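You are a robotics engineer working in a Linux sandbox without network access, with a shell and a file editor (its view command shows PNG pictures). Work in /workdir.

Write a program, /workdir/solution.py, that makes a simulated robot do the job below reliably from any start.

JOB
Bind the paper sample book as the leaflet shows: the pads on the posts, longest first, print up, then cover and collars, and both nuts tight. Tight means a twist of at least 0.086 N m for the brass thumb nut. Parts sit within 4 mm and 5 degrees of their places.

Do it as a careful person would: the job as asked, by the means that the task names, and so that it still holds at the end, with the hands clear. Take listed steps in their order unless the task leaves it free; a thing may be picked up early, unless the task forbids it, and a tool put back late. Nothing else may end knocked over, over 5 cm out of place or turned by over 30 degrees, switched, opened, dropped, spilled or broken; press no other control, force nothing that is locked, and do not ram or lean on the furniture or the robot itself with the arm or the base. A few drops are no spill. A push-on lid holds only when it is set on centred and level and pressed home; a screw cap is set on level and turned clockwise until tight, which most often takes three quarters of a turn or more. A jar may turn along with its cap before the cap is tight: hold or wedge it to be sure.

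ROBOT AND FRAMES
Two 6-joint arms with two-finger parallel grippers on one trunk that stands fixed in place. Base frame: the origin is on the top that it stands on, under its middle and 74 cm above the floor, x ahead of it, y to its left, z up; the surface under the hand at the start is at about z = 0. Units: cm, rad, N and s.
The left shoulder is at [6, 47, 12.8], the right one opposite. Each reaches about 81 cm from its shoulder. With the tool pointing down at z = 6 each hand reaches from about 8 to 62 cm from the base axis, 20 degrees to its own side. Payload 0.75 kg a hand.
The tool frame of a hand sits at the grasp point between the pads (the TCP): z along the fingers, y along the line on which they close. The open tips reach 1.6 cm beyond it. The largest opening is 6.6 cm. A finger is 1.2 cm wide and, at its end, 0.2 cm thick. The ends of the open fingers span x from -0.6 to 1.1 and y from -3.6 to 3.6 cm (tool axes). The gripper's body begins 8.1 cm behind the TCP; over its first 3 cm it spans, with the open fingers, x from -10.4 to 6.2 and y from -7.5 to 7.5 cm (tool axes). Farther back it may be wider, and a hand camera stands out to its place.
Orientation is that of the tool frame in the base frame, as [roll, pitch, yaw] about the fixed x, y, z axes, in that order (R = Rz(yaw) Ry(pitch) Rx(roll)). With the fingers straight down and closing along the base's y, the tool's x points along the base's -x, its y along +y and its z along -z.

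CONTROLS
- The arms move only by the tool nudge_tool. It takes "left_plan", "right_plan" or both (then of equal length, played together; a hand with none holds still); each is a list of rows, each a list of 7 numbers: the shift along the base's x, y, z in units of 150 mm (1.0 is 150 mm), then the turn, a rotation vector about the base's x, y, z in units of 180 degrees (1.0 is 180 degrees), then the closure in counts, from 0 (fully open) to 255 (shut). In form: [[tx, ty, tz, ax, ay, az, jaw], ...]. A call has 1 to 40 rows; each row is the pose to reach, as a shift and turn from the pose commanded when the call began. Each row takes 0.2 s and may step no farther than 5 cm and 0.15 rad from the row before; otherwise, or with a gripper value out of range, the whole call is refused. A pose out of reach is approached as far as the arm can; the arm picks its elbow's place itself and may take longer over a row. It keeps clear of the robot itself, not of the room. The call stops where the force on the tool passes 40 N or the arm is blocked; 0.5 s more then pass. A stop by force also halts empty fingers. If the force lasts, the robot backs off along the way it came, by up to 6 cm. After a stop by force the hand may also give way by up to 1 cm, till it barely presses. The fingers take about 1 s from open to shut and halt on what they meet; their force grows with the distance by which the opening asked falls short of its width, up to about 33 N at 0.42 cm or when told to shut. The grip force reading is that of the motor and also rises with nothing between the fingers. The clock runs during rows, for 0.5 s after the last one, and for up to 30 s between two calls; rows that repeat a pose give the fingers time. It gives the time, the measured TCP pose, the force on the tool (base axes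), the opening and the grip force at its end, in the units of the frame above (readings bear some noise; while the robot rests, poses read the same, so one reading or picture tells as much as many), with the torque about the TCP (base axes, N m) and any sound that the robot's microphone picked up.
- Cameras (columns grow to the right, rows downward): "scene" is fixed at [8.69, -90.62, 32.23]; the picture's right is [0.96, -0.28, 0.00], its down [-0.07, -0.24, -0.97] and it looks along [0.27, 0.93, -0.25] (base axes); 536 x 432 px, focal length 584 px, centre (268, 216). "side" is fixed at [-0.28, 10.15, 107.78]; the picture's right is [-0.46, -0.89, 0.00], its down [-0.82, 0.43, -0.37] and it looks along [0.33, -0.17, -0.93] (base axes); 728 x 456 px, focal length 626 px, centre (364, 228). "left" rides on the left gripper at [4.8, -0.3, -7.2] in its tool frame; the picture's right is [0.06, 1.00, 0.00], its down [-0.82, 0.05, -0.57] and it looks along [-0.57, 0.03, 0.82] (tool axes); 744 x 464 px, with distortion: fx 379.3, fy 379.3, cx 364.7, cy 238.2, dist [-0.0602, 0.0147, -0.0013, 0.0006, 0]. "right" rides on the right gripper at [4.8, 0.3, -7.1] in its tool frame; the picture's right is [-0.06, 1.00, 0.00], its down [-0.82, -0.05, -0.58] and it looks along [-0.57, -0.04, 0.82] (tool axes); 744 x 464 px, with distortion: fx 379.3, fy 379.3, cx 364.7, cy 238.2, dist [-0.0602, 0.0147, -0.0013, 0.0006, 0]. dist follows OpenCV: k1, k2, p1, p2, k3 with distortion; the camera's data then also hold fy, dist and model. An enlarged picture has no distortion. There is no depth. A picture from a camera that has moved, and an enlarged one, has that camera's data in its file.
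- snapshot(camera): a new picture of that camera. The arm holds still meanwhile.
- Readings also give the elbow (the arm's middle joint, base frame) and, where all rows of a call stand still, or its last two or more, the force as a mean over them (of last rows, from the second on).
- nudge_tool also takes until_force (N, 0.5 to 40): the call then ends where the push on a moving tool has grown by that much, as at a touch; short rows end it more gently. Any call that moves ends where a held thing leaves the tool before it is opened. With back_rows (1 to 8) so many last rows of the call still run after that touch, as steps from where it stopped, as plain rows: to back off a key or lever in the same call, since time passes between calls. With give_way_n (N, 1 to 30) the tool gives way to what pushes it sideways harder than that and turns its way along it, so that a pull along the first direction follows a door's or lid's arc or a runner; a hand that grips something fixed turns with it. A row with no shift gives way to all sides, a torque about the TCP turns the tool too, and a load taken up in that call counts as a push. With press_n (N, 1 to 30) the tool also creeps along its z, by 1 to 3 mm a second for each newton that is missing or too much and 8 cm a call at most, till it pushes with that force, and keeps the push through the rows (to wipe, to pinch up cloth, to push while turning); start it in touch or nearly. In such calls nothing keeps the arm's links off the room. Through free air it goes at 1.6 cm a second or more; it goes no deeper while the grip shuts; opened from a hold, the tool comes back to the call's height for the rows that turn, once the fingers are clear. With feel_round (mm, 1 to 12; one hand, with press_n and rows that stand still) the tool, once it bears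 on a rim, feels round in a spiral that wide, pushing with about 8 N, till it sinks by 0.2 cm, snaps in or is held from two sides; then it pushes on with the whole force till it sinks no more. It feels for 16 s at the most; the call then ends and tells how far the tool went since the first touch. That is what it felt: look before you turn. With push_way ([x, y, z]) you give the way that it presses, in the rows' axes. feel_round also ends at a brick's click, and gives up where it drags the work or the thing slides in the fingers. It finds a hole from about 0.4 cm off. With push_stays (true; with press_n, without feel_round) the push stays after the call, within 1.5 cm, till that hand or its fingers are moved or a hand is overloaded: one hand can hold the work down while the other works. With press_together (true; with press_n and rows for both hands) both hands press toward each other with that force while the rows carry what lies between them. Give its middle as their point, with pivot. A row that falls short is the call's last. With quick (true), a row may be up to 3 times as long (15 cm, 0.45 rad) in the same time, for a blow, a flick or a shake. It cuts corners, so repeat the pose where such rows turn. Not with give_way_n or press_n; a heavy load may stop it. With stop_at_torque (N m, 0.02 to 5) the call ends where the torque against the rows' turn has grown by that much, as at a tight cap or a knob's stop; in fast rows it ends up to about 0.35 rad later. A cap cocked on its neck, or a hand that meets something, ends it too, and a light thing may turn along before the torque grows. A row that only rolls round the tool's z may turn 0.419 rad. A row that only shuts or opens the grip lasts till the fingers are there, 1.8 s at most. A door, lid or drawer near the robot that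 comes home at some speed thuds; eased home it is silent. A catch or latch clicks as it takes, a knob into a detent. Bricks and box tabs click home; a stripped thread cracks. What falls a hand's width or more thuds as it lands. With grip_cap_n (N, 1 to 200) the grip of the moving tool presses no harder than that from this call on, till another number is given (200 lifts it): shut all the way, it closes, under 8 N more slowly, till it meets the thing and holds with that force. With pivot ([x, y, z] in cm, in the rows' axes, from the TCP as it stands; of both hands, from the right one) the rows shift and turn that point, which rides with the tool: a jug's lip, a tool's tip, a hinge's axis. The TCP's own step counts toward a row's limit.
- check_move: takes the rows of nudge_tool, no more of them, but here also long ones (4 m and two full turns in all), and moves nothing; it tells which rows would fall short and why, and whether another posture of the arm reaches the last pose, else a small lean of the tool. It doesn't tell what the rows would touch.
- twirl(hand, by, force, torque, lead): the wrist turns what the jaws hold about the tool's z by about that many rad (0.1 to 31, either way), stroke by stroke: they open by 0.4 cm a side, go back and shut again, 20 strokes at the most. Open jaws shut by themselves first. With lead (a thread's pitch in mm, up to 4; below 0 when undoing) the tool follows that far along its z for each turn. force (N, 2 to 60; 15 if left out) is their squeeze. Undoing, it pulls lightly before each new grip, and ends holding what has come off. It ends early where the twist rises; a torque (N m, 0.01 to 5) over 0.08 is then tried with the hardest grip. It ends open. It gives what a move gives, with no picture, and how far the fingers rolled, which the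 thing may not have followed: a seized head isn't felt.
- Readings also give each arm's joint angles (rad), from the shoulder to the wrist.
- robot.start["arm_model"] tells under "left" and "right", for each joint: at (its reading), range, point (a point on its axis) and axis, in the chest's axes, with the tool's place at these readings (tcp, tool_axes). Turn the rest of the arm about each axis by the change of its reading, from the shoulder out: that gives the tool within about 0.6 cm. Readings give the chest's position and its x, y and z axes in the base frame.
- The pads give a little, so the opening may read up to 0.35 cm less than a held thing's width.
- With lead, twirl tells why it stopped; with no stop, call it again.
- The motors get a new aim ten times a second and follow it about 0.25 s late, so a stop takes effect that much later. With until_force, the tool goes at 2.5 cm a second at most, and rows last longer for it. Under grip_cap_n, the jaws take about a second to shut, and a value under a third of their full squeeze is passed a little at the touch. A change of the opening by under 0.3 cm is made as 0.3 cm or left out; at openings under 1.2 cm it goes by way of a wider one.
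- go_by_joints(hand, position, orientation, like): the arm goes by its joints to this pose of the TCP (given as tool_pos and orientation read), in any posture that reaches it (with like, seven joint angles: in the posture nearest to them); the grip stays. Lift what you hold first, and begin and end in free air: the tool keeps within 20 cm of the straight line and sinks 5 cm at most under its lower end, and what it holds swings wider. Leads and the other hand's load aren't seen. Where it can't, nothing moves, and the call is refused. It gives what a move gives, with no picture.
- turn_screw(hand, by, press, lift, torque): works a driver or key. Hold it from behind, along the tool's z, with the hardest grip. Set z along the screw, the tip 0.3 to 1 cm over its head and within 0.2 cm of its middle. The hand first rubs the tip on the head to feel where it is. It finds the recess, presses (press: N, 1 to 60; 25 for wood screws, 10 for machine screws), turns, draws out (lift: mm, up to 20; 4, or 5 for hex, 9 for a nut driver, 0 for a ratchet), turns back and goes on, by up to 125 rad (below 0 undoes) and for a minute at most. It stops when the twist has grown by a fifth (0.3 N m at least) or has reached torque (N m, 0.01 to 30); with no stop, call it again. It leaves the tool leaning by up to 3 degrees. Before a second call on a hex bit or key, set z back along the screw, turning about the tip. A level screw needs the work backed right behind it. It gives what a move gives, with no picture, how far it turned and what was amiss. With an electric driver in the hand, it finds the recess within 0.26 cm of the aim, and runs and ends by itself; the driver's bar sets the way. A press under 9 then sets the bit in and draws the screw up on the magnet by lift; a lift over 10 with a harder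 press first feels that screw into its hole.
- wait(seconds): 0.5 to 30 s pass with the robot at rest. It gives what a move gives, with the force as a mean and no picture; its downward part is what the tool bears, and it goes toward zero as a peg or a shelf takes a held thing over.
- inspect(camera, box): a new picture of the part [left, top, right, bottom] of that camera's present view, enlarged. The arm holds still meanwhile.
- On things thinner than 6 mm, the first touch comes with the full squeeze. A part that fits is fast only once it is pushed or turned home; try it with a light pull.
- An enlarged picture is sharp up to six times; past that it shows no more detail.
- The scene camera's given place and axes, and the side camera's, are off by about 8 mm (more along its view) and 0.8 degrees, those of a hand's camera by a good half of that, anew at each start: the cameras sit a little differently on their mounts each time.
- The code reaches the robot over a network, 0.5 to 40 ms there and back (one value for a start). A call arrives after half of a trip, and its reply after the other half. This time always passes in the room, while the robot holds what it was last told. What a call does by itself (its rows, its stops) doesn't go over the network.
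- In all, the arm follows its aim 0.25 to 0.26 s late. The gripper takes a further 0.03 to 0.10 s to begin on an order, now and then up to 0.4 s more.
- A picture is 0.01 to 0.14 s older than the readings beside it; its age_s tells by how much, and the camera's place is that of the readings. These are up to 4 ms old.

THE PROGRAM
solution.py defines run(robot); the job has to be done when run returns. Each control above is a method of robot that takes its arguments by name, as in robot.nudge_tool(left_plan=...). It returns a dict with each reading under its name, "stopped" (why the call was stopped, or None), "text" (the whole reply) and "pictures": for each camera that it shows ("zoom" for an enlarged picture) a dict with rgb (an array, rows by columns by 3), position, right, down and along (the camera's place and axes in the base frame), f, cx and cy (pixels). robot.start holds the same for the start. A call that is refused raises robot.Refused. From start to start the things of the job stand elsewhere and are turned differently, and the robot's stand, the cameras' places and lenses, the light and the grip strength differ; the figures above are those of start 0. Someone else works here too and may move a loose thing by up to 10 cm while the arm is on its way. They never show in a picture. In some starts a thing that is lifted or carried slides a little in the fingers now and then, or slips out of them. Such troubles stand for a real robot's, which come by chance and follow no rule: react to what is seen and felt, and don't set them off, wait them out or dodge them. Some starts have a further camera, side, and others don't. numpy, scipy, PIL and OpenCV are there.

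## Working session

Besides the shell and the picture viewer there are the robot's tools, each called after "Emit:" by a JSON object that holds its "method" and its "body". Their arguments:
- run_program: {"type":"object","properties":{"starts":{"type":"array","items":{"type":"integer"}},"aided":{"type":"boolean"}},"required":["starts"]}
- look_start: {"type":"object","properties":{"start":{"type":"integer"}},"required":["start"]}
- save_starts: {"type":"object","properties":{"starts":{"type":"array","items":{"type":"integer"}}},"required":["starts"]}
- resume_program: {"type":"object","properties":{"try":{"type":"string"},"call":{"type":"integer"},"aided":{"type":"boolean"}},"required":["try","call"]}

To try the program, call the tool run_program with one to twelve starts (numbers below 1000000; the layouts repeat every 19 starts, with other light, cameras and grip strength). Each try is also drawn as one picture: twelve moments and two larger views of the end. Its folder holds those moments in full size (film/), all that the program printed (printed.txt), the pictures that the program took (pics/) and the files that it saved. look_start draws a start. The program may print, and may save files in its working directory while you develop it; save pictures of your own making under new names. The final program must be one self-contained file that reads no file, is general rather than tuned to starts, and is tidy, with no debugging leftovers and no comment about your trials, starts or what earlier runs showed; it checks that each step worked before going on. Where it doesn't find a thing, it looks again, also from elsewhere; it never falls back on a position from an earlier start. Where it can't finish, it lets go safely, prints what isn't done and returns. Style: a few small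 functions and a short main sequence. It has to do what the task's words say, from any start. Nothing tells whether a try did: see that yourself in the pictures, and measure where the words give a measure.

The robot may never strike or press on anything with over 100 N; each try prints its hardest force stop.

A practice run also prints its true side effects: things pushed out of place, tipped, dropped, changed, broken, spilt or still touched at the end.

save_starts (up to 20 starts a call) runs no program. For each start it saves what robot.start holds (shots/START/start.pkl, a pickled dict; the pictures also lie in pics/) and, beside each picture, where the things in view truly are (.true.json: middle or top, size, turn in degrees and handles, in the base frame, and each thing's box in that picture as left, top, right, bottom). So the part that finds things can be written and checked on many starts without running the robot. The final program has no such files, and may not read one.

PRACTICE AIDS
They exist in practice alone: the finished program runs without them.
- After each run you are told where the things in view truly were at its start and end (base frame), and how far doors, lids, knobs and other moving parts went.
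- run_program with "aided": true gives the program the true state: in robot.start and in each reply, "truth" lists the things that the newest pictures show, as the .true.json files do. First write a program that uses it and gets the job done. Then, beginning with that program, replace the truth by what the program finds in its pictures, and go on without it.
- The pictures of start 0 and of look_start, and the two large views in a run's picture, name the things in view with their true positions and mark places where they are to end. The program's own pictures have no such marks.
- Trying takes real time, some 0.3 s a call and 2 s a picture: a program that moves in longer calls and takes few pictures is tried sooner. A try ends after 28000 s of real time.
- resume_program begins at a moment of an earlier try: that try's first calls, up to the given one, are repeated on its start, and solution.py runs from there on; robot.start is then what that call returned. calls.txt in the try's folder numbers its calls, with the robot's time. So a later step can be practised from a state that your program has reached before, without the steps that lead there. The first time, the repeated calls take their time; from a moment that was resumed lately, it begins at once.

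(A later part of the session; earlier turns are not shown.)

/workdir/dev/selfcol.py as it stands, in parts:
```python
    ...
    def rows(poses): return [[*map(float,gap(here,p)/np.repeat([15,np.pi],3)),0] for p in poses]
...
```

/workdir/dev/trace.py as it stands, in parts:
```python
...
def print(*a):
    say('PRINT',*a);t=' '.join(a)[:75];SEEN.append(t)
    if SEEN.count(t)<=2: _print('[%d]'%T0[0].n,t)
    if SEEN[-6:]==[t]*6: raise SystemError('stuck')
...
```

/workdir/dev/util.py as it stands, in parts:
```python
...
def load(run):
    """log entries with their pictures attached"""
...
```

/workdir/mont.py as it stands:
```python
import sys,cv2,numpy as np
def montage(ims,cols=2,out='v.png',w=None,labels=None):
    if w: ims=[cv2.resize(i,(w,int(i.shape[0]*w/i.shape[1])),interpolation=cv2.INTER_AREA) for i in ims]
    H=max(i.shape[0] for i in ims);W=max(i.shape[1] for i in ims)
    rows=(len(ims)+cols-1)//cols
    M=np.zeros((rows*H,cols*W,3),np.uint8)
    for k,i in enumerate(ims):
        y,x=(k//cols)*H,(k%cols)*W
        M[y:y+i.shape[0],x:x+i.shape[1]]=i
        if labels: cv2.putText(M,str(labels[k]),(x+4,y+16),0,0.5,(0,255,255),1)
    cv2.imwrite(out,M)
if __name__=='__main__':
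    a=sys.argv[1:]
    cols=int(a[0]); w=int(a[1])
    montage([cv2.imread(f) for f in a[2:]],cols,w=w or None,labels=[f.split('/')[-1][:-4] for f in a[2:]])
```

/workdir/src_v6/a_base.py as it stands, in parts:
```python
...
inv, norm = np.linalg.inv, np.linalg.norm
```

Emit:
{"method": "run_program", "body": {"starts": [151,133,134,137,138,143,147,145], "aided": true}}

```text
start 151: the program ran to its end; ended at 2611 s after 1523 calls; force stops 0; side effects: none; picture: runs/036_start151/film.png
truly, at the start (base frame, cm): black sample pad middle [32.8, -53.6, 1.7], turned -91.0 degrees; purple sample pad middle [18.2, 30.3, 1.7], turned -88.0 degrees; blue sample pad middle [18.9, 13.1, 1.7], turned -88.0 degrees; teal sample pad middle [33.0, -36.4, 1.7], turned -91.0 degrees; green sample pad middle [18.6, 21.7, 1.7], turned -88.0 degrees; yellow sample pad middle [33.1, -27.8, 1.7], turned -91.0 degrees; orange sample pad middle [32.9, -45.0, 1.7], turned -91.0 degrees; red sample pad middle [19.2, 4.5, 1.7], turned -88.0 degrees; pink sample pad middle [44.0, 22.3, 1.7], turned -61.0 degrees; leather cover middle [48.2, 14.8, 1.7], turned -61.0 degrees; steel collar middle [52.5, -21.9, 0.3], turned 114.0 degrees; steel collar middle [49.4, 1.0, 0.3], turned -153.0 degrees; brass thumb nut middle [34.9, 6.0, 0.6], turned 164.0 degrees; brass thumb nut middle [16.0, -37.6, 0.6], turned 24.0 degrees; reply card pack middle [67.0, 35.0, 4.5], turned -83.0 degrees; ribbed rest middle [32.9, -40.7, 0.7], turned -91.0 degrees
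truly, at the end (base frame, cm): black sample pad middle [33.9, -10.0, 1.7], turned -90.0 degrees; purple sample pad middle [34.6, -10.0, 2.3], turned -90.0 degrees; blue sample pad middle [35.3, -10.1, 2.9], turned -89.0 degrees; teal sample pad middle [36.0, -10.0, 3.5], turned -90.0 degrees; green sample pad middle [36.8, -10.0, 4.2], turned -90.0 degrees; yellow sample pad middle [37.5, -10.0, 4.8], turned -90.0 degrees; orange sample pad middle [38.2, -10.0, 5.4], turned -90.0 degrees; red sample pad middle [39.0, -10.1, 6.0], turned -90.0 degrees; pink sample pad middle [39.7, -10.0, 6.6], turned -90.0 degrees; leather cover middle [40.5, -10.0, 7.2], turned -91.0 degrees; steel collar middle [42.5, -11.8, 7.8], turned 108.0 degrees; steel collar middle [42.5, -8.2, 7.8], turned 150.0 degrees; brass thumb nut middle [42.4, -11.8, 8.7], turned 83.0 degrees; brass thumb nut middle [42.5, -8.2, 8.7], turned -23.0 degrees; ribbed rest middle [33.0, -40.7, 0.7], turned -91.0 degrees; peg board middle [47.0, -32.0, 0.7], turned -90.0 degrees
[83] purple pad: DROP at [29.2 20.9  6. ]
[129] purple pad: DROP at [20.1  7.2  7.6]
[205] blue pad: DROP at [18.   0.1  7.7]
[280] teal pad: DROP at [ 36.9 -13.6  10.1]
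[364] teal pad: the fingers missed it
[476] green pad: DROP at [33.2 -9.8 10.1]
[521] green pad: DROP at [34.2 -9.9 10.2]
[553] green pad: no hand can get at it
[583] green pad: no hand can get at it
[650] green pad: it is not at its place
[731] green pad: it is not at its place
[765] green pad: it is not where it was seen
[1152] nut: it is not where it was seen
[1523] The book is bound.

start 133: the program ran to its end; ended at 737 s after 445 calls; force stops 0; side effects: none; picture: runs/036_start133/film.png
truly, at the start (base frame, cm): black sample pad middle [32.1, -36.9, 1.7], turned -86.0 degrees; purple sample pad middle [35.9, 43.1, 1.7], turned -106.0 degrees; blue sample pad middle [31.2, 26.6, 1.7], turned -106.0 degrees; teal sample pad middle [30.9, -19.7, 1.7], turned -86.0 degrees; green sample pad middle [33.5, 34.9, 1.7], turned -106.0 degrees; yellow sample pad middle [30.3, -11.2, 1.7], turned -86.0 degrees; orange sample pad middle [31.5, -28.3, 1.7], turned -86.0 degrees; red sample pad middle [28.8, 18.3, 1.7], turned -106.0 degrees; pink sample pad middle [46.6, 23.0, 1.7], turned -90.0 degrees; leather cover middle [46.7, 14.4, 1.7], turned -90.0 degrees; steel collar middle [46.6, -6.0, 0.3], turned -32.0 degrees; steel collar middle [15.8, -6.3, 0.3], turned -169.0 degrees; brass thumb nut middle [50.4, -6.5, 0.6], turned -52.0 degrees; brass thumb nut middle [41.0, -45.2, 0.6], turned -133.0 degrees; back board middle [31.3, 0.0, 4.4], turned -90.0 degrees; ribbed rest middle [31.2, -24.0, 0.7], turned -86.0 degrees
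truly, at the end (base frame, cm): black sample pad middle [31.6, 0.0, 1.3], turned -90.0 degrees; purple sample pad middle [32.4, 0.0, 1.9], turned -90.0 degrees; blue sample pad middle [33.2, 0.2, 2.5], turned -91.0 degrees; teal sample pad middle [33.9, 0.1, 3.1], turned -91.0 degrees; green sample pad middle [34.7, 0.0, 3.7], turned -90.0 degrees; yellow sample pad middle [35.4, 0.0, 4.3], turned -90.0 degrees; orange sample pad middle [30.0, -4.8, 2.4], turned -89.0 degrees; red sample pad middle [28.8, 18.3, 1.7], turned -106.0 degrees; pink sample pad middle [46.6, 23.0, 1.7], turned -90.0 degrees; leather cover middle [46.7, 14.4, 1.7], turned -90.0 degrees; steel collar middle [46.6, -6.0, 0.3], turned -32.0 degrees; steel collar middle [15.8, -6.3, 0.3], turned -169.0 degrees; brass thumb nut middle [50.4, -6.5, 0.6], turned -52.0 degrees; brass thumb nut middle [41.0, -45.2, 0.6], turned -133.0 degrees; ribbed rest middle [32.3, 30.7, 0.7], turned -106.0 degrees; ribbed rest middle [31.2, -24.0, 0.7], turned -86.0 degrees
[45] black pad: stopped in row 6 (right hand): the held thing left the tool; the
[263] orange pad: DROP at [34.  -1.2 10.5]
[295] orange pad: it is nowhere to be seen
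[325] orange pad: it is nowhere to be seen
stuck

start 134: the program ran to its end; ended at 1317 s after 802 calls; force stops 0; side effects: none; picture: runs/036_start134/film.png
truly, at the start (base frame, cm): black sample pad middle [20.7, -28.1, 1.7], turned -97.0 degrees; purple sample pad middle [32.0, 50.0, 1.7], turned -90.0 degrees; blue sample pad middle [32.1, 32.8, 1.7], turned -90.0 degrees; teal sample pad middle [22.6, -11.1, 1.7], turned -97.0 degrees; green sample pad middle [32.0, 41.4, 1.7], turned -90.0 degrees; yellow sample pad middle [23.6, -2.5, 1.7], turned -97.0 degrees; orange sample pad middle [21.6, -19.6, 1.7], turned -97.0 degrees; red sample pad middle [32.2, 24.2, 1.7], turned -90.0 degrees; pink sample pad middle [48.6, 35.0, 1.7], turned -88.0 degrees; leather cover middle [48.9, 26.4, 1.7], turned -88.0 degrees; steel collar middle [33.7, 17.2, 0.3], turned -4.0 degrees; steel collar middle [34.2, -6.7, 0.3], turned -125.0 degrees; brass thumb nut middle [49.0, 13.4, 0.6], turned 18.0 degrees; brass thumb nut middle [43.6, -26.0, 0.6], turned 104.0 degrees; back board middle [31.3, 10.0, 4.4], turned -90.0 degrees; ribbed rest middle [22.1, -15.3, 0.7], turned -97.0 degrees
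truly, at the end (base frame, cm): black sample pad middle [31.7, 10.0, 1.3], turned -90.0 degrees; purple sample pad middle [32.5, 9.9, 1.9], turned -89.0 degrees; blue sample pad middle [33.2, 9.9, 2.5], turned -89.0 degrees; teal sample pad middle [34.0, 9.9, 3.1], turned -89.0 degrees; green sample pad middle [34.7, 10.1, 4.3], turned -91.0 degrees; yellow sample pad middle [35.5, 10.1, 4.9], turned -92.0 degrees; orange sample pad middle [36.3, 10.0, 5.5], turned -89.0 degrees; red sample pad middle [35.4, 10.2, 3.7], turned -91.0 degrees; pink sample pad middle [48.6, 35.0, 1.7], turned -88.0 degrees; leather cover middle [48.9, 26.4, 1.7], turned -88.0 degrees; steel collar middle [33.7, 17.2, 0.3], turned -4.0 degrees; steel collar middle [34.2, -6.7, 0.3], turned -125.0 degrees; brass thumb nut middle [49.0, 13.4, 0.6], turned 18.0 degrees; brass thumb nut middle [43.6, -26.0, 0.6], turned 104.0 degrees; ribbed rest middle [32.1, 37.1, 0.7], turned -90.0 degrees; ribbed rest middle [48.8, 30.7, 0.7], turned -88.0 degrees
[201] green pad: DROP at [37.7 21.3  9.2]
[342] orange pad: DROP at [24.8  0.2 10.7]
[388] orange pad: DROP at [28.6  3.5 13.3]
[435] orange pad: DROP at [29.   3.8 13. ]
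[482] orange pad: DROP at [33.8  6.9 11.6]
[549] orange pad: DROP at [33.2 10.2 11.5]
[620] red pad: it is not where it was seen
[652] red pad: it is nowhere to be seen
[682] red pad: it is nowhere to be seen
stuck

start 137: the program ran to its end; ended at 1779 s after 1003 calls; force stops 0; side effects: none; picture: runs/036_start137/film.png
truly, at the start (base frame, cm): black sample pad middle [30.4, -48.9, 1.7], turned -93.0 degrees; purple sample pad middle [24.5, 30.8, 1.7], turned -81.0 degrees; blue sample pad middle [27.3, 13.8, 1.7], turned -81.0 degrees; teal sample pad middle [31.3, -31.7, 1.7], turned -93.0 degrees; green sample pad middle [25.9, 22.3, 1.7], turned -81.0 degrees; yellow sample pad middle [31.7, -23.1, 1.7], turned -93.0 degrees; orange sample pad middle [30.8, -40.3, 1.7], turned -93.0 degrees; red sample pad middle [28.7, 5.4, 1.7], turned -81.0 degrees; pink sample pad middle [47.5, 22.4, 1.7], turned -126.0 degrees; leather cover middle [42.4, 15.5, 1.7], turned -126.0 degrees; steel collar middle [50.5, -53.9, 0.3], turned -6.0 degrees; steel collar middle [43.7, -1.2, 0.3], turned -132.0 degrees; brass thumb nut middle [21.2, -22.5, 0.6], turned 53.0 degrees; brass thumb nut middle [40.5, -38.4, 0.6], turned -167.0 degrees; ribbed rest middle [31.1, -36.0, 0.7], turned -93.0 degrees; peg board middle [47.0, -32.0, 0.7], turned -90.0 degrees
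truly, at the end (base frame, cm): black sample pad middle [31.7, -10.0, 1.3], turned -90.0 degrees; purple sample pad middle [32.4, -9.7, 1.9], turned -92.0 degrees; blue sample pad middle [33.2, -9.7, 2.5], turned -92.0 degrees; teal sample pad middle [34.0, -10.0, 3.1], turned -90.0 degrees; green sample pad middle [34.7, -10.3, 3.7], turned -88.0 degrees; yellow sample pad middle [35.4, -10.1, 4.3], turned -90.0 degrees; orange sample pad middle [36.1, -10.1, 4.9], turned -90.0 degrees; red sample pad middle [36.9, -10.1, 5.5], turned -90.0 degrees; pink sample pad middle [37.7, -10.1, 6.1], turned -90.0 degrees; leather cover middle [38.5, -10.0, 6.6], turned -91.0 degrees; steel collar middle [40.5, -11.8, 7.2], turned -24.0 degrees; steel collar middle [40.5, -8.2, 7.1], turned -116.0 degrees; brass thumb nut middle [40.5, -11.8, 8.0], turned -24.0 degrees; brass thumb nut middle [40.5, -8.2, 8.0], turned 121.0 degrees; ribbed rest middle [31.1, -36.0, 0.7], turned -93.0 degrees; peg board middle [47.0, -32.0, 0.7], turned -90.0 degrees
[86] purple pad: stopped in row 6 (left hand): the held thing left the tool; the
[322] yellow pad: stopped in row 4 (right hand): the held thing left the tool; th
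[371] yellow pad: DROP at [36.6 -9.9 10.4]
[477] red pad: DROP at [34.5 -5.3 11.7]
[581] pink pad: DROP at [24.   2.6 11. ]
[1003] The book is bound.

start 138: the program ran to its end; ended at 1906 s after 1077 calls; force stops 0; side effects: none; picture: runs/036_start138/film.png
truly, at the start (base frame, cm): black sample pad middle [27.6, -28.5, 1.7], turned -79.0 degrees; purple sample pad middle [28.6, 52.0, 1.7], turned -91.0 degrees; blue sample pad middle [28.2, 34.8, 1.7], turned -91.0 degrees; teal sample pad middle [24.3, -11.6, 1.7], turned -79.0 degrees; green sample pad middle [28.4, 43.4, 1.7], turned -91.0 degrees; yellow sample pad middle [22.7, -3.2, 1.7], turned -79.0 degrees; orange sample pad middle [25.9, -20.1, 1.7], turned -79.0 degrees; red sample pad middle [27.9, 26.2, 1.7], turned -91.0 degrees; pink sample pad middle [45.5, 31.4, 1.7], turned -100.0 degrees; leather cover middle [44.0, 23.0, 1.7], turned -100.0 degrees; steel collar middle [54.8, -16.3, 0.3], turned 153.0 degrees; steel collar middle [45.9, -35.0, 0.3], turned -146.0 degrees; brass thumb nut middle [48.7, 13.7, 0.6], turned -32.0 degrees; brass thumb nut middle [50.8, -23.9, 0.6], turned 81.0 degrees; ribbed rest middle [25.1, -15.9, 0.7], turned -79.0 degrees; peg board middle [47.0, -12.0, 0.7], turned -90.0 degrees
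truly, at the end (base frame, cm): black sample pad middle [31.7, 10.0, 1.3], turned -90.0 degrees; purple sample pad middle [32.5, 10.1, 1.9], turned -90.0 degrees; blue sample pad middle [33.1, 10.1, 2.5], turned -90.0 degrees; teal sample pad middle [33.9, 10.1, 3.1], turned -90.0 degrees; green sample pad middle [34.7, 10.1, 3.7], turned -90.0 degrees; yellow sample pad middle [35.4, 10.1, 4.3], turned -90.0 degrees; orange sample pad middle [36.1, 10.0, 4.9], turned -90.0 degrees; red sample pad middle [36.9, 10.0, 5.5], turned -90.0 degrees; pink sample pad middle [37.7, 10.1, 6.1], turned -90.0 degrees; leather cover middle [38.4, 10.1, 6.6], turned -91.0 degrees; steel collar middle [40.5, 11.8, 7.1], turned 153.0 degrees; steel collar middle [40.4, 8.2, 7.1], turned -136.0 degrees; brass thumb nut middle [40.5, 8.2, 8.0], turned 24.0 degrees; brass thumb nut middle [40.5, 11.8, 8.0], turned 88.0 degrees; ribbed rest middle [28.3, 38.9, 0.7], turned -92.0 degrees; ribbed rest middle [44.8, 27.2, 0.7], turned -100.0 degrees
[47] black pad: DROP at [37.9 -1.4  5.2]
[135] purple pad: DROP at [36.9 46.3  7.6]
[180] purple pad: DROP at [36.2 15.2 10.1]
[300] teal pad: DROP at [29.1 -8.3  6.2]
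[345] teal pad: DROP at [38.1 -0.1  5.2]
[429] green pad: DROP at [35.8 18.9  9.6]
[726] collar: the fingers missed it
[1077] The book is bound.

start 143: the program ran to its end; ended at 1718 s after 995 calls; force stops 3, the hardest at 60 N; side effects: none; picture: runs/036_start143/film.png
truly, at the start (base frame, cm): black sample pad middle [29.7, -47.5, 1.7], turned -92.0 degrees; purple sample pad middle [25.6, 38.4, 1.7], turned -85.0 degrees; blue sample pad middle [27.1, 21.3, 1.7], turned -85.0 degrees; teal sample pad middle [30.3, -30.3, 1.7], turned -92.0 degrees; green sample pad middle [26.3, 29.8, 1.7], turned -85.0 degrees; yellow sample pad middle [30.6, -21.7, 1.7], turned -92.0 degrees; orange sample pad middle [30.0, -38.9, 1.7], turned -92.0 degrees; red sample pad middle [27.8, 12.7, 1.7], turned -85.0 degrees; pink sample pad middle [47.5, 23.7, 1.7], turned -106.0 degrees; leather cover middle [45.2, 15.4, 1.7], turned -106.0 degrees; steel collar middle [48.2, -1.9, 0.3], turned 160.0 degrees; steel collar middle [38.5, 8.2, 0.3], turned -104.0 degrees; brass thumb nut middle [50.4, -10.3, 0.6], turned -175.0 degrees; brass thumb nut middle [23.7, -12.4, 0.6], turned -66.0 degrees; back board middle [31.3, -5.0, 4.4], turned -90.0 degrees; ribbed rest middle [30.2, -34.6, 0.7], turned -92.0 degrees
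truly, at the end (base frame, cm): black sample pad middle [31.8, -4.9, 1.3], turned -90.0 degrees; purple sample pad middle [32.5, -4.7, 1.9], turned -91.0 degrees; blue sample pad middle [33.2, -4.6, 2.5], turned -92.0 degrees; teal sample pad middle [33.6, -12.8, 0.3], turned -90.0 degrees; green sample pad middle [26.4, 30.0, 1.7], turned -85.0 degrees; yellow sample pad middle [30.6, -21.7, 1.7], turned -92.0 degrees; orange sample pad middle [30.0, -38.9, 1.7], turned -92.0 degrees; red sample pad middle [27.9, 12.9, 1.7], turned -85.0 degrees; pink sample pad middle [47.5, 23.7, 1.7], turned -106.0 degrees; leather cover middle [45.2, 15.4, 1.7], turned -106.0 degrees; steel collar middle [48.2, -1.9, 0.3], turned 160.0 degrees; brass thumb nut middle [50.4, -10.3, 0.6], turned -175.0 degrees; brass thumb nut middle [23.1, -14.5, 0.6], turned -74.0 degrees; ribbed rest middle [30.2, -34.6, 0.7], turned -92.0 degrees; ribbed rest middle [26.8, 25.7, 0.7], turned -85.0 degrees; peg board middle [47.0, -27.0, 0.7], turned -90.0 degrees
[114] blue pad: DROP at [33.8 -0.1 10. ]
[156] blue pad: stopped in row 1 (right hand): the force on the tool passed its l
[199] blue pad: the fingers missed it
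[244] blue pad: the fingers missed it
[370] teal pad: DROP at [36.6 -6.6 10.7]
[402] teal pad: it is nowhere to be seen
[432] teal pad: it is nowhere to be seen
[470] teal pad: stopped in row 5 (right hand): the force on the tool passed its l
[739] teal pad: stopped in row 5 (right hand): the force on the tool passed its l
[862] teal pad: the fingers missed it
[905] teal pad: the fingers missed it
[995] Not done: teal pad, green pad, yellow pad, orange pad, red pad, pink pad, c

start 147: the program ran to its end; ended at 2019 s after 1112 calls; force stops 0; side effects: none; picture: runs/036_start147/film.png
truly, at the start (base frame, cm): black sample pad middle [27.5, -39.7, 1.7], turned -96.0 degrees; purple sample pad middle [23.9, 36.8, 1.7], turned -72.0 degrees; blue sample pad middle [29.1, 20.4, 1.7], turned -72.0 degrees; teal sample pad middle [29.4, -22.6, 1.7], turned -96.0 degrees; green sample pad middle [26.5, 28.6, 1.7], turned -72.0 degrees; yellow sample pad middle [30.3, -14.1, 1.7], turned -96.0 degrees; orange sample pad middle [28.4, -31.2, 1.7], turned -96.0 degrees; red sample pad middle [31.7, 12.2, 1.7], turned -72.0 degrees; pink sample pad middle [44.7, 20.7, 1.7], turned -95.0 degrees; leather cover middle [43.9, 12.1, 1.7], turned -95.0 degrees; steel collar middle [43.1, -8.8, 0.3], turned 44.0 degrees; steel collar middle [52.1, 6.3, 0.3], turned 34.0 degrees; brass thumb nut middle [27.3, -7.4, 0.6], turned -165.0 degrees; brass thumb nut middle [35.0, -6.6, 0.6], turned 114.0 degrees; ribbed rest middle [28.9, -26.9, 0.7], turned -96.0 degrees; peg board middle [47.0, -22.0, 0.7], turned -90.0 degrees
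truly, at the end (base frame, cm): black sample pad middle [31.7, 0.0, 1.3], turned -90.0 degrees; purple sample pad middle [32.4, 0.0, 1.9], turned -90.0 degrees; blue sample pad middle [33.1, -0.1, 2.5], turned -89.0 degrees; teal sample pad middle [33.9, -0.1, 3.1], turned -89.0 degrees; green sample pad middle [34.6, -0.1, 3.7], turned -90.0 degrees; yellow sample pad middle [35.4, -0.1, 4.3], turned -90.0 degrees; orange sample pad middle [36.1, -0.1, 4.9], turned -90.0 degrees; red sample pad middle [36.9, -0.1, 5.5], turned -90.0 degrees; pink sample pad middle [37.7, 0.0, 6.1], turned -90.0 degrees; leather cover middle [38.5, 0.0, 6.6], turned -91.0 degrees; steel collar middle [40.5, -1.8, 7.2], turned 42.0 degrees; steel collar middle [40.5, 1.8, 7.1], turned 150.0 degrees; brass thumb nut middle [40.5, -1.8, 8.0], turned -69.0 degrees; brass thumb nut middle [40.5, 1.8, 8.0], turned 56.0 degrees; ribbed rest middle [29.0, -26.8, 0.7], turned -96.0 degrees; ribbed rest middle [27.8, 24.5, 0.7], turned -72.0 degrees
[79] purple pad: DROP at [34.8  3.1 10.3]
[195] teal pad: DROP at [35.6 -8.3  9.4]
[334] orange pad: DROP at [ 33.8 -20.2   8.5]
[534] collar: DROP at [42.4  2.4 13.4]
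[534] collar: no hand can get at it
[567] collar: it is not where it was seen
[601] collar: it is not where it was seen
[1112] The book is bound.

start 145: the program ran to its end; ended at 1912 s after 1079 calls; force stops 0; side effects: none; picture: runs/036_start145/film.png
truly, at the start (base frame, cm): black sample pad middle [24.6, -27.1, 1.7], turned -104.0 degrees; purple sample pad middle [33.4, 50.2, 1.7], turned -104.0 degrees; blue sample pad middle [29.2, 33.5, 1.7], turned -104.0 degrees; teal sample pad middle [28.8, -10.4, 1.7], turned -104.0 degrees; green sample pad middle [31.3, 41.9, 1.7], turned -104.0 degrees; yellow sample pad middle [30.9, -2.1, 1.7], turned -104.0 degrees; orange sample pad middle [26.7, -18.7, 1.7], turned -104.0 degrees; red sample pad middle [27.1, 25.2, 1.7], turned -104.0 degrees; pink sample pad middle [44.9, 36.8, 1.7], turned -95.0 degrees; leather cover middle [44.2, 28.2, 1.7], turned -95.0 degrees; steel collar middle [48.7, -30.1, 0.3], turned -28.0 degrees; steel collar middle [46.1, 1.6, 0.3], turned 104.0 degrees; brass thumb nut middle [51.9, -25.4, 0.6], turned 143.0 degrees; brass thumb nut middle [47.8, 9.9, 0.6], turned -141.0 degrees; back board middle [31.3, 10.0, 4.4], turned -90.0 degrees; leaflet middle [64.2, 11.8, 13.3], turned -89.0 degrees
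truly, at the end (base frame, cm): black sample pad middle [31.7, 10.0, 1.3], turned -90.0 degrees; purple sample pad middle [32.5, 9.9, 1.9], turned -90.0 degrees; blue sample pad middle [33.2, 9.9, 2.5], turned -89.0 degrees; teal sample pad middle [34.0, 9.8, 3.1], turned -89.0 degrees; green sample pad middle [34.7, 9.9, 3.7], turned -89.0 degrees; yellow sample pad middle [35.5, 10.0, 4.3], turned -90.0 degrees; orange sample pad middle [36.3, 10.0, 4.9], turned -91.0 degrees; red sample pad middle [37.0, 9.9, 5.5], turned -89.0 degrees; pink sample pad middle [37.7, 10.0, 6.1], turned -89.0 degrees; leather cover middle [38.4, 10.0, 6.6], turned -91.0 degrees; steel collar middle [40.5, 8.2, 7.1], turned -16.0 degrees; steel collar middle [40.5, 11.8, 7.1], turned 108.0 degrees; brass thumb nut middle [40.5, 11.8, 8.0], turned 106.0 degrees; brass thumb nut middle [40.5, 8.2, 8.0], turned -33.0 degrees; ribbed rest middle [30.3, 37.7, 0.7], turned -104.0 degrees; ribbed rest middle [44.6, 32.5, 0.7], turned -95.0 degrees
[48] black pad: DROP at [ 33.  -26.3   6.1]
[94] black pad: DROP at [21.3 -5.2  5.6]
[136] black pad: the fingers missed it
[215] purple pad: DROP at [38.9 26.   8.9]
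[295] blue pad: DROP at [36.7 23.5  7.9]
[341] blue pad: DROP at [36.7 15.7  9.5]
[530] orange pad: it is not where it was seen
[580] orange pad: DROP at [13.3  0.2 10.7]
[1079] The book is bound.
```

```bash
cd /workdir; cat > an57.py <<'E'
import pickle,glob,numpy as np
for run in sorted(glob.glob('runs/0[123]*_*')):
    try: L=[e for e in pickle.load(open(run+'/log.pkl','rb')) if e['name']!='note']
    except Exception: continue
    for i,e in enumerate(L):
        st=e['rep'].get('stopped') or ''
        if 'left the tool' in st:
            side='left' if 'left hand' in st else 'right'
            j=i-1
            while j>0 and not (side+'_opening' in L[j]['rep'] and abs(L[j]['rep'][side+'_opening']-[x for x in L[:i] if side+'_opening' in x['rep']][-1]['rep'][side+'_opening'])>0.5): j-=1
            g=[x for x in L[j+1:i] if side+'_opening' in x['rep']]
            if not g: continue
            p0=np.array(g[0]['rep'][side+'_tool_pos']);p=np.array(e['rep'][side+'_tool_pos']);rows=e['args'].get(side+'_plan')
            print(run[5:],e['n'],'w',g[-1]['rep'][side+'_opening'],'from',p0.round(),'at',p.round(),'dist %.1f'%np.linalg.norm((p-p0)[:2]),'dt %.1f'%(e['rep']['time']-g[0]['rep']['time']),st[11:17],len(rows),'move',(np.array(rows[-1][:3])*15).round())
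E
python an57.py
```

```text
015_start40 135 w 1.3 from [20. 24.  2.] at [39. 10. 10.] dist 23.0 dt 21.4 row 4  7 move [-0.  0.  0.]
024_start57 286 w 5.47 from [48. 23.  3.] at [48. 23.  7.] dist 0.1 dt 2.3 row 5  5 move [0. 0. 5.]
024_start65 470 w 5.49 from [17.  2.  1.] at [30. -7. 11.] dist 15.4 dt 5.3 row 7  10 move [ 18. -12.  -0.]
025_start68 43 w 5.5 from [ 34. -31.   3.] at [ 27. -16.   6.] dist 16.0 dt 4.4 row 8  16 move [-14.  28.  -2.]
027_start90 104 w 5.48 from [34. 22.  3.] at [34. 22.  7.] dist 0.3 dt 2.5 row 6  6 move [ 0. -0.  5.]
027_start90 564 w 1.26 from [41. -1. 10.] at [41. -2. 10.] dist 0.7 dt 1.7 row 5  39 move [ 0. -0.  0.]
027_start90 604 w 0.89 from [40. -1. 10.] at [41. -1. 10.] dist 0.4 dt 15.7 row 1  1 move [-0.  0.  0.]
027_start95 235 w 5.51 from [30. 18.  3.] at [31. 18.  7.] dist 0.2 dt 2.3 row 6  6 move [ 0. -0.  5.]
027_start95 464 w 1.28 from [41. -2. 11.] at [41. -2. 11.] dist 0.1 dt 1.5 row 4  39 move [-0. -0. -0.]
029_start90 43 w 5.51 from [ 34. -41.   3.] at [ 34. -41.   7.] dist 0.1 dt 2.5 row 6  6 move [0. 0. 5.]
029_start91 145 w 5.48 from [27. 28.  3.] at [26. 28.  7.] dist 0.2 dt 2.5 row 6  6 move [ 0. -0.  5.]
029_start95 667 w 0.83 from [41. -2. 10.] at [41. -2. 10.] dist 0.5 dt 13.9 row 1  1 move [ 0. -0. -0.]
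029_start95 811 w 0.66 from [41. -2. 10.] at [41. -2. 10.] dist 0.4 dt 5.3 row 1  1 move [ 0. -0. -0.]
029_start95 881 w 0.77 from [41. -2. 10.] at [41. -2. 10.] dist 0.4 dt 10.5 row 1  1 move [ 0. -0. -0.]
029_start95 1000 w 0.0 from [41. -2. 10.] at [41. -3. 10.] dist 0.1 dt 0.9 row 1  1 move [ 0. -0. -0.]
029_start95 1043 w 0.61 from [41. -2. 10.] at [41. -3. 10.] dist 0.5 dt 5.2 row 1  1 move [ 0. -0. -0.]
029_start95 1079 w 0.0 from [41. -2. 10.] at [41. -2. 11.] dist 0.4 dt 0.9 row 1  1 move [ 0. -0. -0.]
029_start95 1159 w 0.05 from [41. -3. 10.] at [41. -3. 10.] dist 0.1 dt 0.8 row 1  1 move [ 0. -0. -0.]
029_start95 1195 w 1.43 from [41. -2. 11.] at [42. -2. 10.] dist 1.1 dt 2.8 row 6  39 move [-0. -0. -0.]
029_start95 1231 w 1.28 from [41. -2. 10.] at [41. -2. 10.] dist 0.9 dt 19.3 row 1  1 move [ 0. -0. -0.]
032_start105 226 w 5.5 from [ 33. -39.   3.] at [ 33. -26.   9.] dist 12.2 dt 5.6 row 7  16 move [ 1. 34.  3.]
032_start114 189 w 5.5 from [ 34. -11.   3.] at [ 34. -11.   7.] dist 0.1 dt 2.1 row 6  6 move [0. 0. 5.]
032_start114 265 w 5.47 from [ 34. -28.   3.] at [ 34. -23.   8.] dist 5.0 dt 5.0 row 4  14 move [-1. 28.  2.]
033_start116 124 w 5.49 from [38. 36.  3.] at [35. 18. 10.] dist 18.2 dt 4.7 row 9  13 move [ -4. -26.   3.]
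033_start116 318 w 5.49 from [ 31. -25.   3.] at [ 25. -14.   6.] dist 12.2 dt 4.3 row 7  12 move [-11.  21.  -2.]
033_start117 132 w 5.51 from [41. 51.  3.] at [38. 28.  9.] dist 23.1 dt 5.1 row 11 19 move [ -7. -42.   3.]
033_start128 69 w 5.49 from [30. 39.  3.] at [31. 26.  8.] dist 12.5 dt 4.4 row 7  19 move [  4. -39.   4.]
036_start133 44 w 5.49 from [ 39. -37.   3.] at [ 39. -37.   7.] dist 0.1 dt 2.3 row 6  6 move [0. 0. 5.]
036_start137 85 w 5.48 from [31. 32.  3.] at [31. 32.  7.] dist 0.0 dt 2.2 row 6  6 move [ 0. -0.  5.]
036_start137 321 w 5.48 from [ 35. -23.   3.] at [ 35. -23.   7.] dist 0.2 dt 3.7 row 4  4 move [-0. -0.  1.]
```

```bash
cd /workdir; ls runs/036_start133/film | tr '\n' ' '; python mont.py 2 800 runs/036_start133/film/end*  runs/036_start143/film/end* 2>&1 | tail -1
```

```text
00_0s.png 01_22s.png 02_59s.png 03_88s.png 04_133s.png 05_167s.png 06_237s.png 07_295s.png 08_407s.png 09_508s.png 10_663s.png 11_737s.png AttributeError: 'NoneType' object has no attribute 'shape'
```

```bash
cd /workdir; ls runs/036_start133/pics | tail -16 | tr '\n' ' '; cat an46.py; python an46.py runs/036_start133 264 295 4 450
```

```text
479_left.json 479_left.png 482_right.json 482_right.png 484_right.json 484_right.png 486_right.json 486_right.png 488_right.json 488_right.png 490_right.json 490_right.png 492_right.json 492_right.png 494_right.json 494_right.png from dev.util import *
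L,P=load(sys.argv[1]);a,b=int(sys.argv[2]),int(sys.argv[3])
P=[e for e in P if a<=e['n']<=b]
montage([cv2.imread(e['file']) for e in P],int(sys.argv[4]) if len(sys.argv)>4 else 4,w=int(sys.argv[5]) if len(sys.argv)>5 else 420,labels=[e['n'] for e in P])
```

View /workdir/v.png

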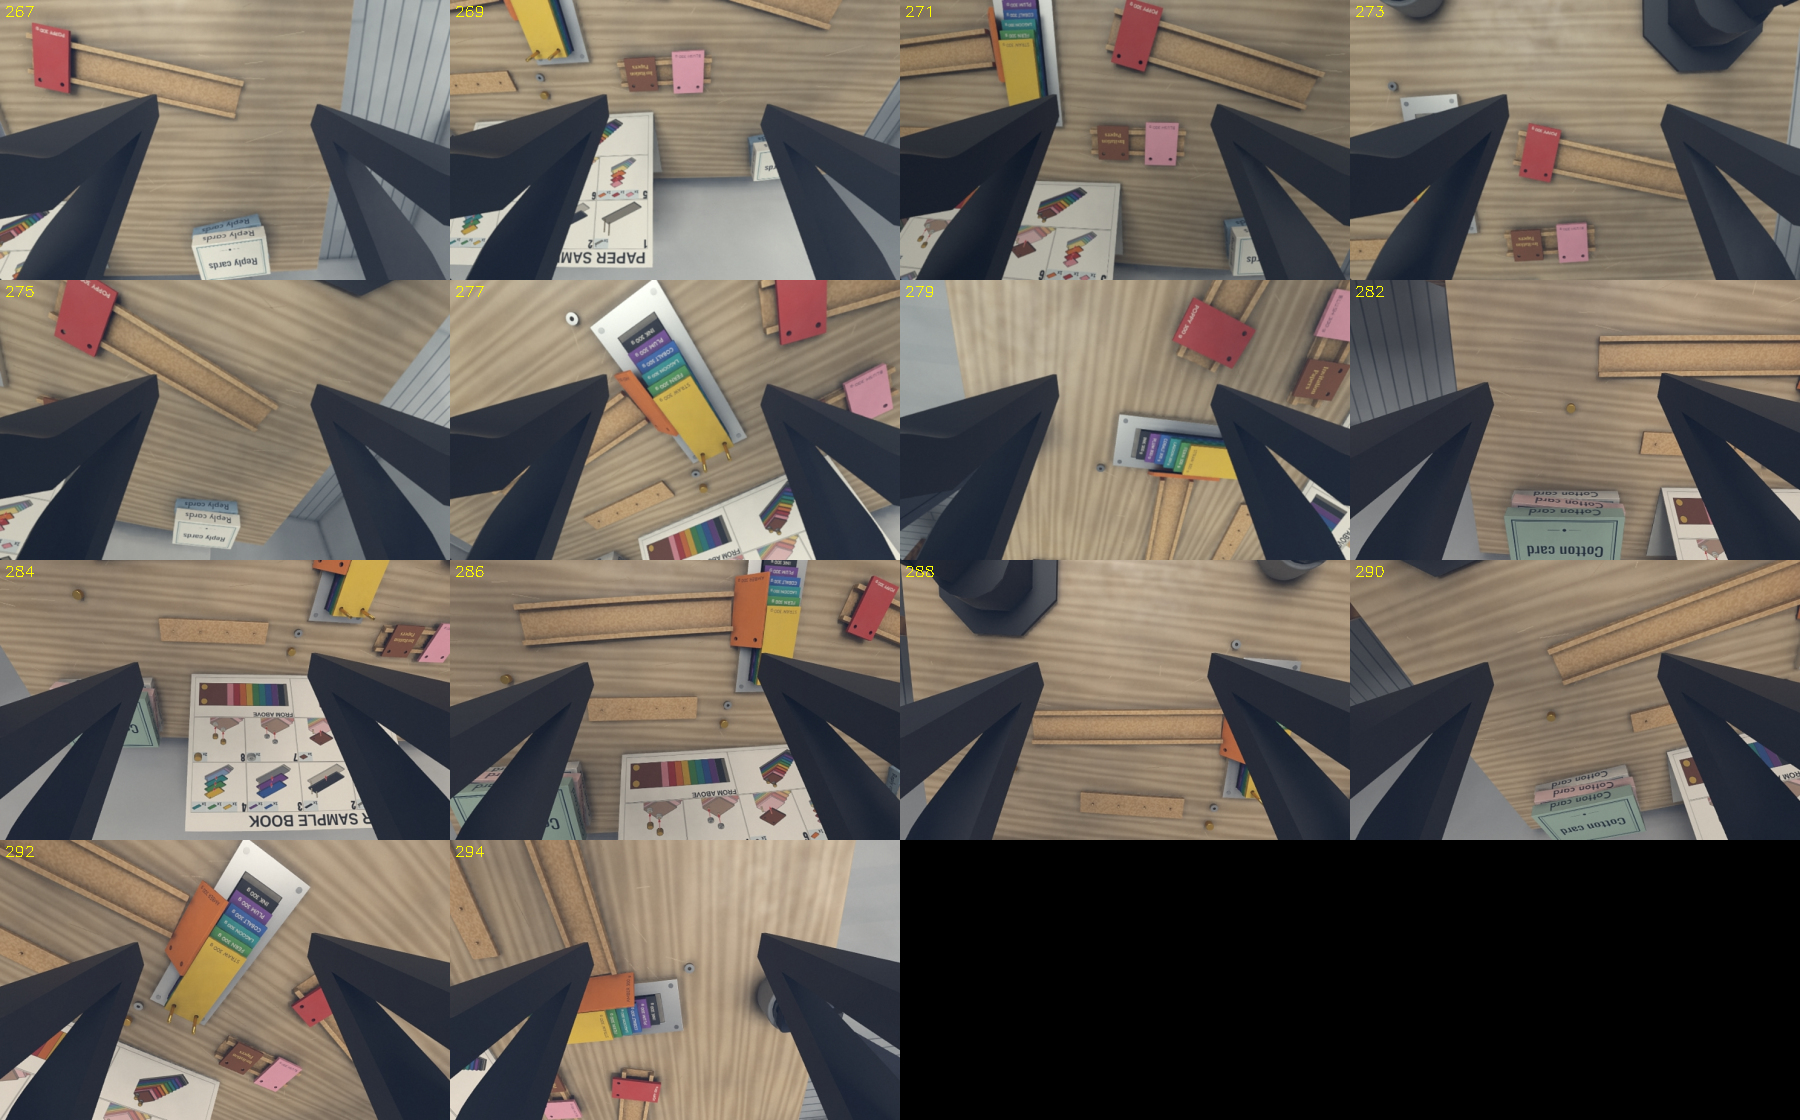

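```bash
cd /workdir; awk -F'[][]' '$2>=114 && $2<=300 || $2>=370 && $2<=760' runs/036_start143/trace.txt | grep -v "STATE\|hover\|sink\|settle" | cut -c1-150 | head -90
```

```text
[114] PRINT blue pad: DROP at [33.8 -0.1 10. ]
[146] PLAN blue pad right from [34.1  2.8  0.6] -1.0 tilt 12.0 to [40.3 -5.3  2.8] -1.0 True
[149]   fit ok 1.00 [ 0.  -0.5  3.2] [ 0.2  0.7 -0. ] at [34.07  2.78  0.92]
[151]   fit ok 1.00 [0.2 0.5 0. ] [-0.   0.2  0. ] at [34.09  2.83  0.92]
[154]   press [-1.1 -0.3 11.4] [ 0.1 -0.3  0.1] [-6.7, -5.7, 26.2]
[156]   grip 255 6.2 [31.97  3.2   3.18]
[156] PRINT blue pad: stopped in row 1 (right hand): the force on the tool passed its limit at 40 N (the readings are from after the stop); the comman
[190] PLAN blue pad right from [34.   2.7  0.9] -0.0 tilt 12.0 to [40.3 -5.3  2.8] -1.0 True
[193]   fit ok 1.00 [1.1 0.9 0.6] [-0.7 -1.  -0.3] at [34.07  2.77  0.92]
[195]   fit ok 1.00 [0.3 0.6 0.1] [-0.1  0.2 -0. ] at [34.1   2.83  0.93]
[198]   press [-1.3  1.4 11.5] [ 0.7 -0.3  0. ] [-4.6, -0.9, 24.6]
[199]   grip 255 0.0 [31.91  2.96  2.79]
[199] PRINT blue pad: the fingers missed it
[233] PLAN blue pad left from [34.1  2.8  0.6] -1.0 tilt 24.0 to [40.3 -5.3  2.8] -1.0 True
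[236]   fit ok 1.00 [1.  1.2 0. ] [0.  0.1 0.1] at [34.17  2.91  0.56]
[238]   fit ok 1.00 [0.1 0.5 0.2] [-0.1 -0.2 -0.1] at [34.18  2.96  0.58]
[243]   press [-0.6 -1.4 10.8] [-0.8 -0.3  0.2] [-11.9, 17.7, 19.4]
[244]   grip 255 0.0 [31.83  2.71  2.5 ]
[244] PRINT blue pad: the fingers missed it
[278] PLAN blue pad right from [34.1  3.2  0.6] 0.0 tilt 12.0 to [40.3 -5.3  2.8] -1.0 True
[281]   fit ok 1.00 [-0.2 -0.2  3.8] [ 0.4  0.9 -0. ] at [34.1   3.13  0.93]
[283]   fit ok 1.00 [0.5 0.4 0.1] [-0.1  0.3  0. ] at [34.15  3.17  0.95]
[287]   press [-0.3 -0.2 10.9] [ 0.4 -0.3 -0.3] [-5.3, -4.0, 25.6]
[288]   grip 255 0.0 [32.05  3.03  2.77]
[288] PRINT blue pad: the fingers missed it
[370] PRINT teal pad: DROP at [36.6 -6.6 10.7]
[402] PRINT teal pad: it is nowhere to be seen
[432] PRINT teal pad: it is nowhere to be seen
[462] PLAN FAIL teal pad [36.5 -9.6  1.2]
[464]   grip 255 0.0 [29.88 -9.43  6.58]
[470]   press [ 0.9 -0.5 20.2] [ 0.4 -0.2 -0. ] [-1.0, -3.1, -0.9]
[470] DRAG stopped in row 5 (right hand): the force on the tool passed its limit at 45 N (the readings are from after the stop); the commanded pose is
[470] PRINT teal pad: stopped in row 5 (right hand): the force on the tool passed its limit at 45 N (the readings are from after the stop); the comman
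[504] PRINT teal pad: it is nowhere to be seen
[534] PRINT teal pad: it is nowhere to be seen
[564] PLAN FAIL teal pad [ 38.9 -10.1   1.7]
[566]   grip 255 0.0 [32.27 -9.84  7.14]
[569]   press [-0.1 -0.4 10.5] [0.5 0.1 0.2] [-7.5, -8.7, 29.0]
[572] DRAG None
[604] PRINT teal pad: it is nowhere to be seen
[634] PRINT teal pad: it is nowhere to be seen
[664] PLAN FAIL teal pad [ 39.4 -10.1   1.7]
[666]   grip 255 0.0 [32.7  -9.87  7.12]
[669]   press [ 0.3  0.4 11.3] [ 0.9 -0.6 -0. ] [-6.0, -6.6, 29.1]
[672] DRAG None
[704] PRINT teal pad: it is nowhere to be seen
[734] PLAN FAIL teal pad [ 27.8 -10.   -2.2]
[737]   grip 255 0.0 [ 34.55 -10.45   3.96]
[739] DRAG stopped in row 5 (right hand): the force on the tool passed its limit at 60 N (the readings are from after the stop); the commanded pose is
[739] PRINT teal pad: stopped in row 5 (right hand): the force on the tool passed its limit at 60 N (the readings are from after the stop); the comman
```

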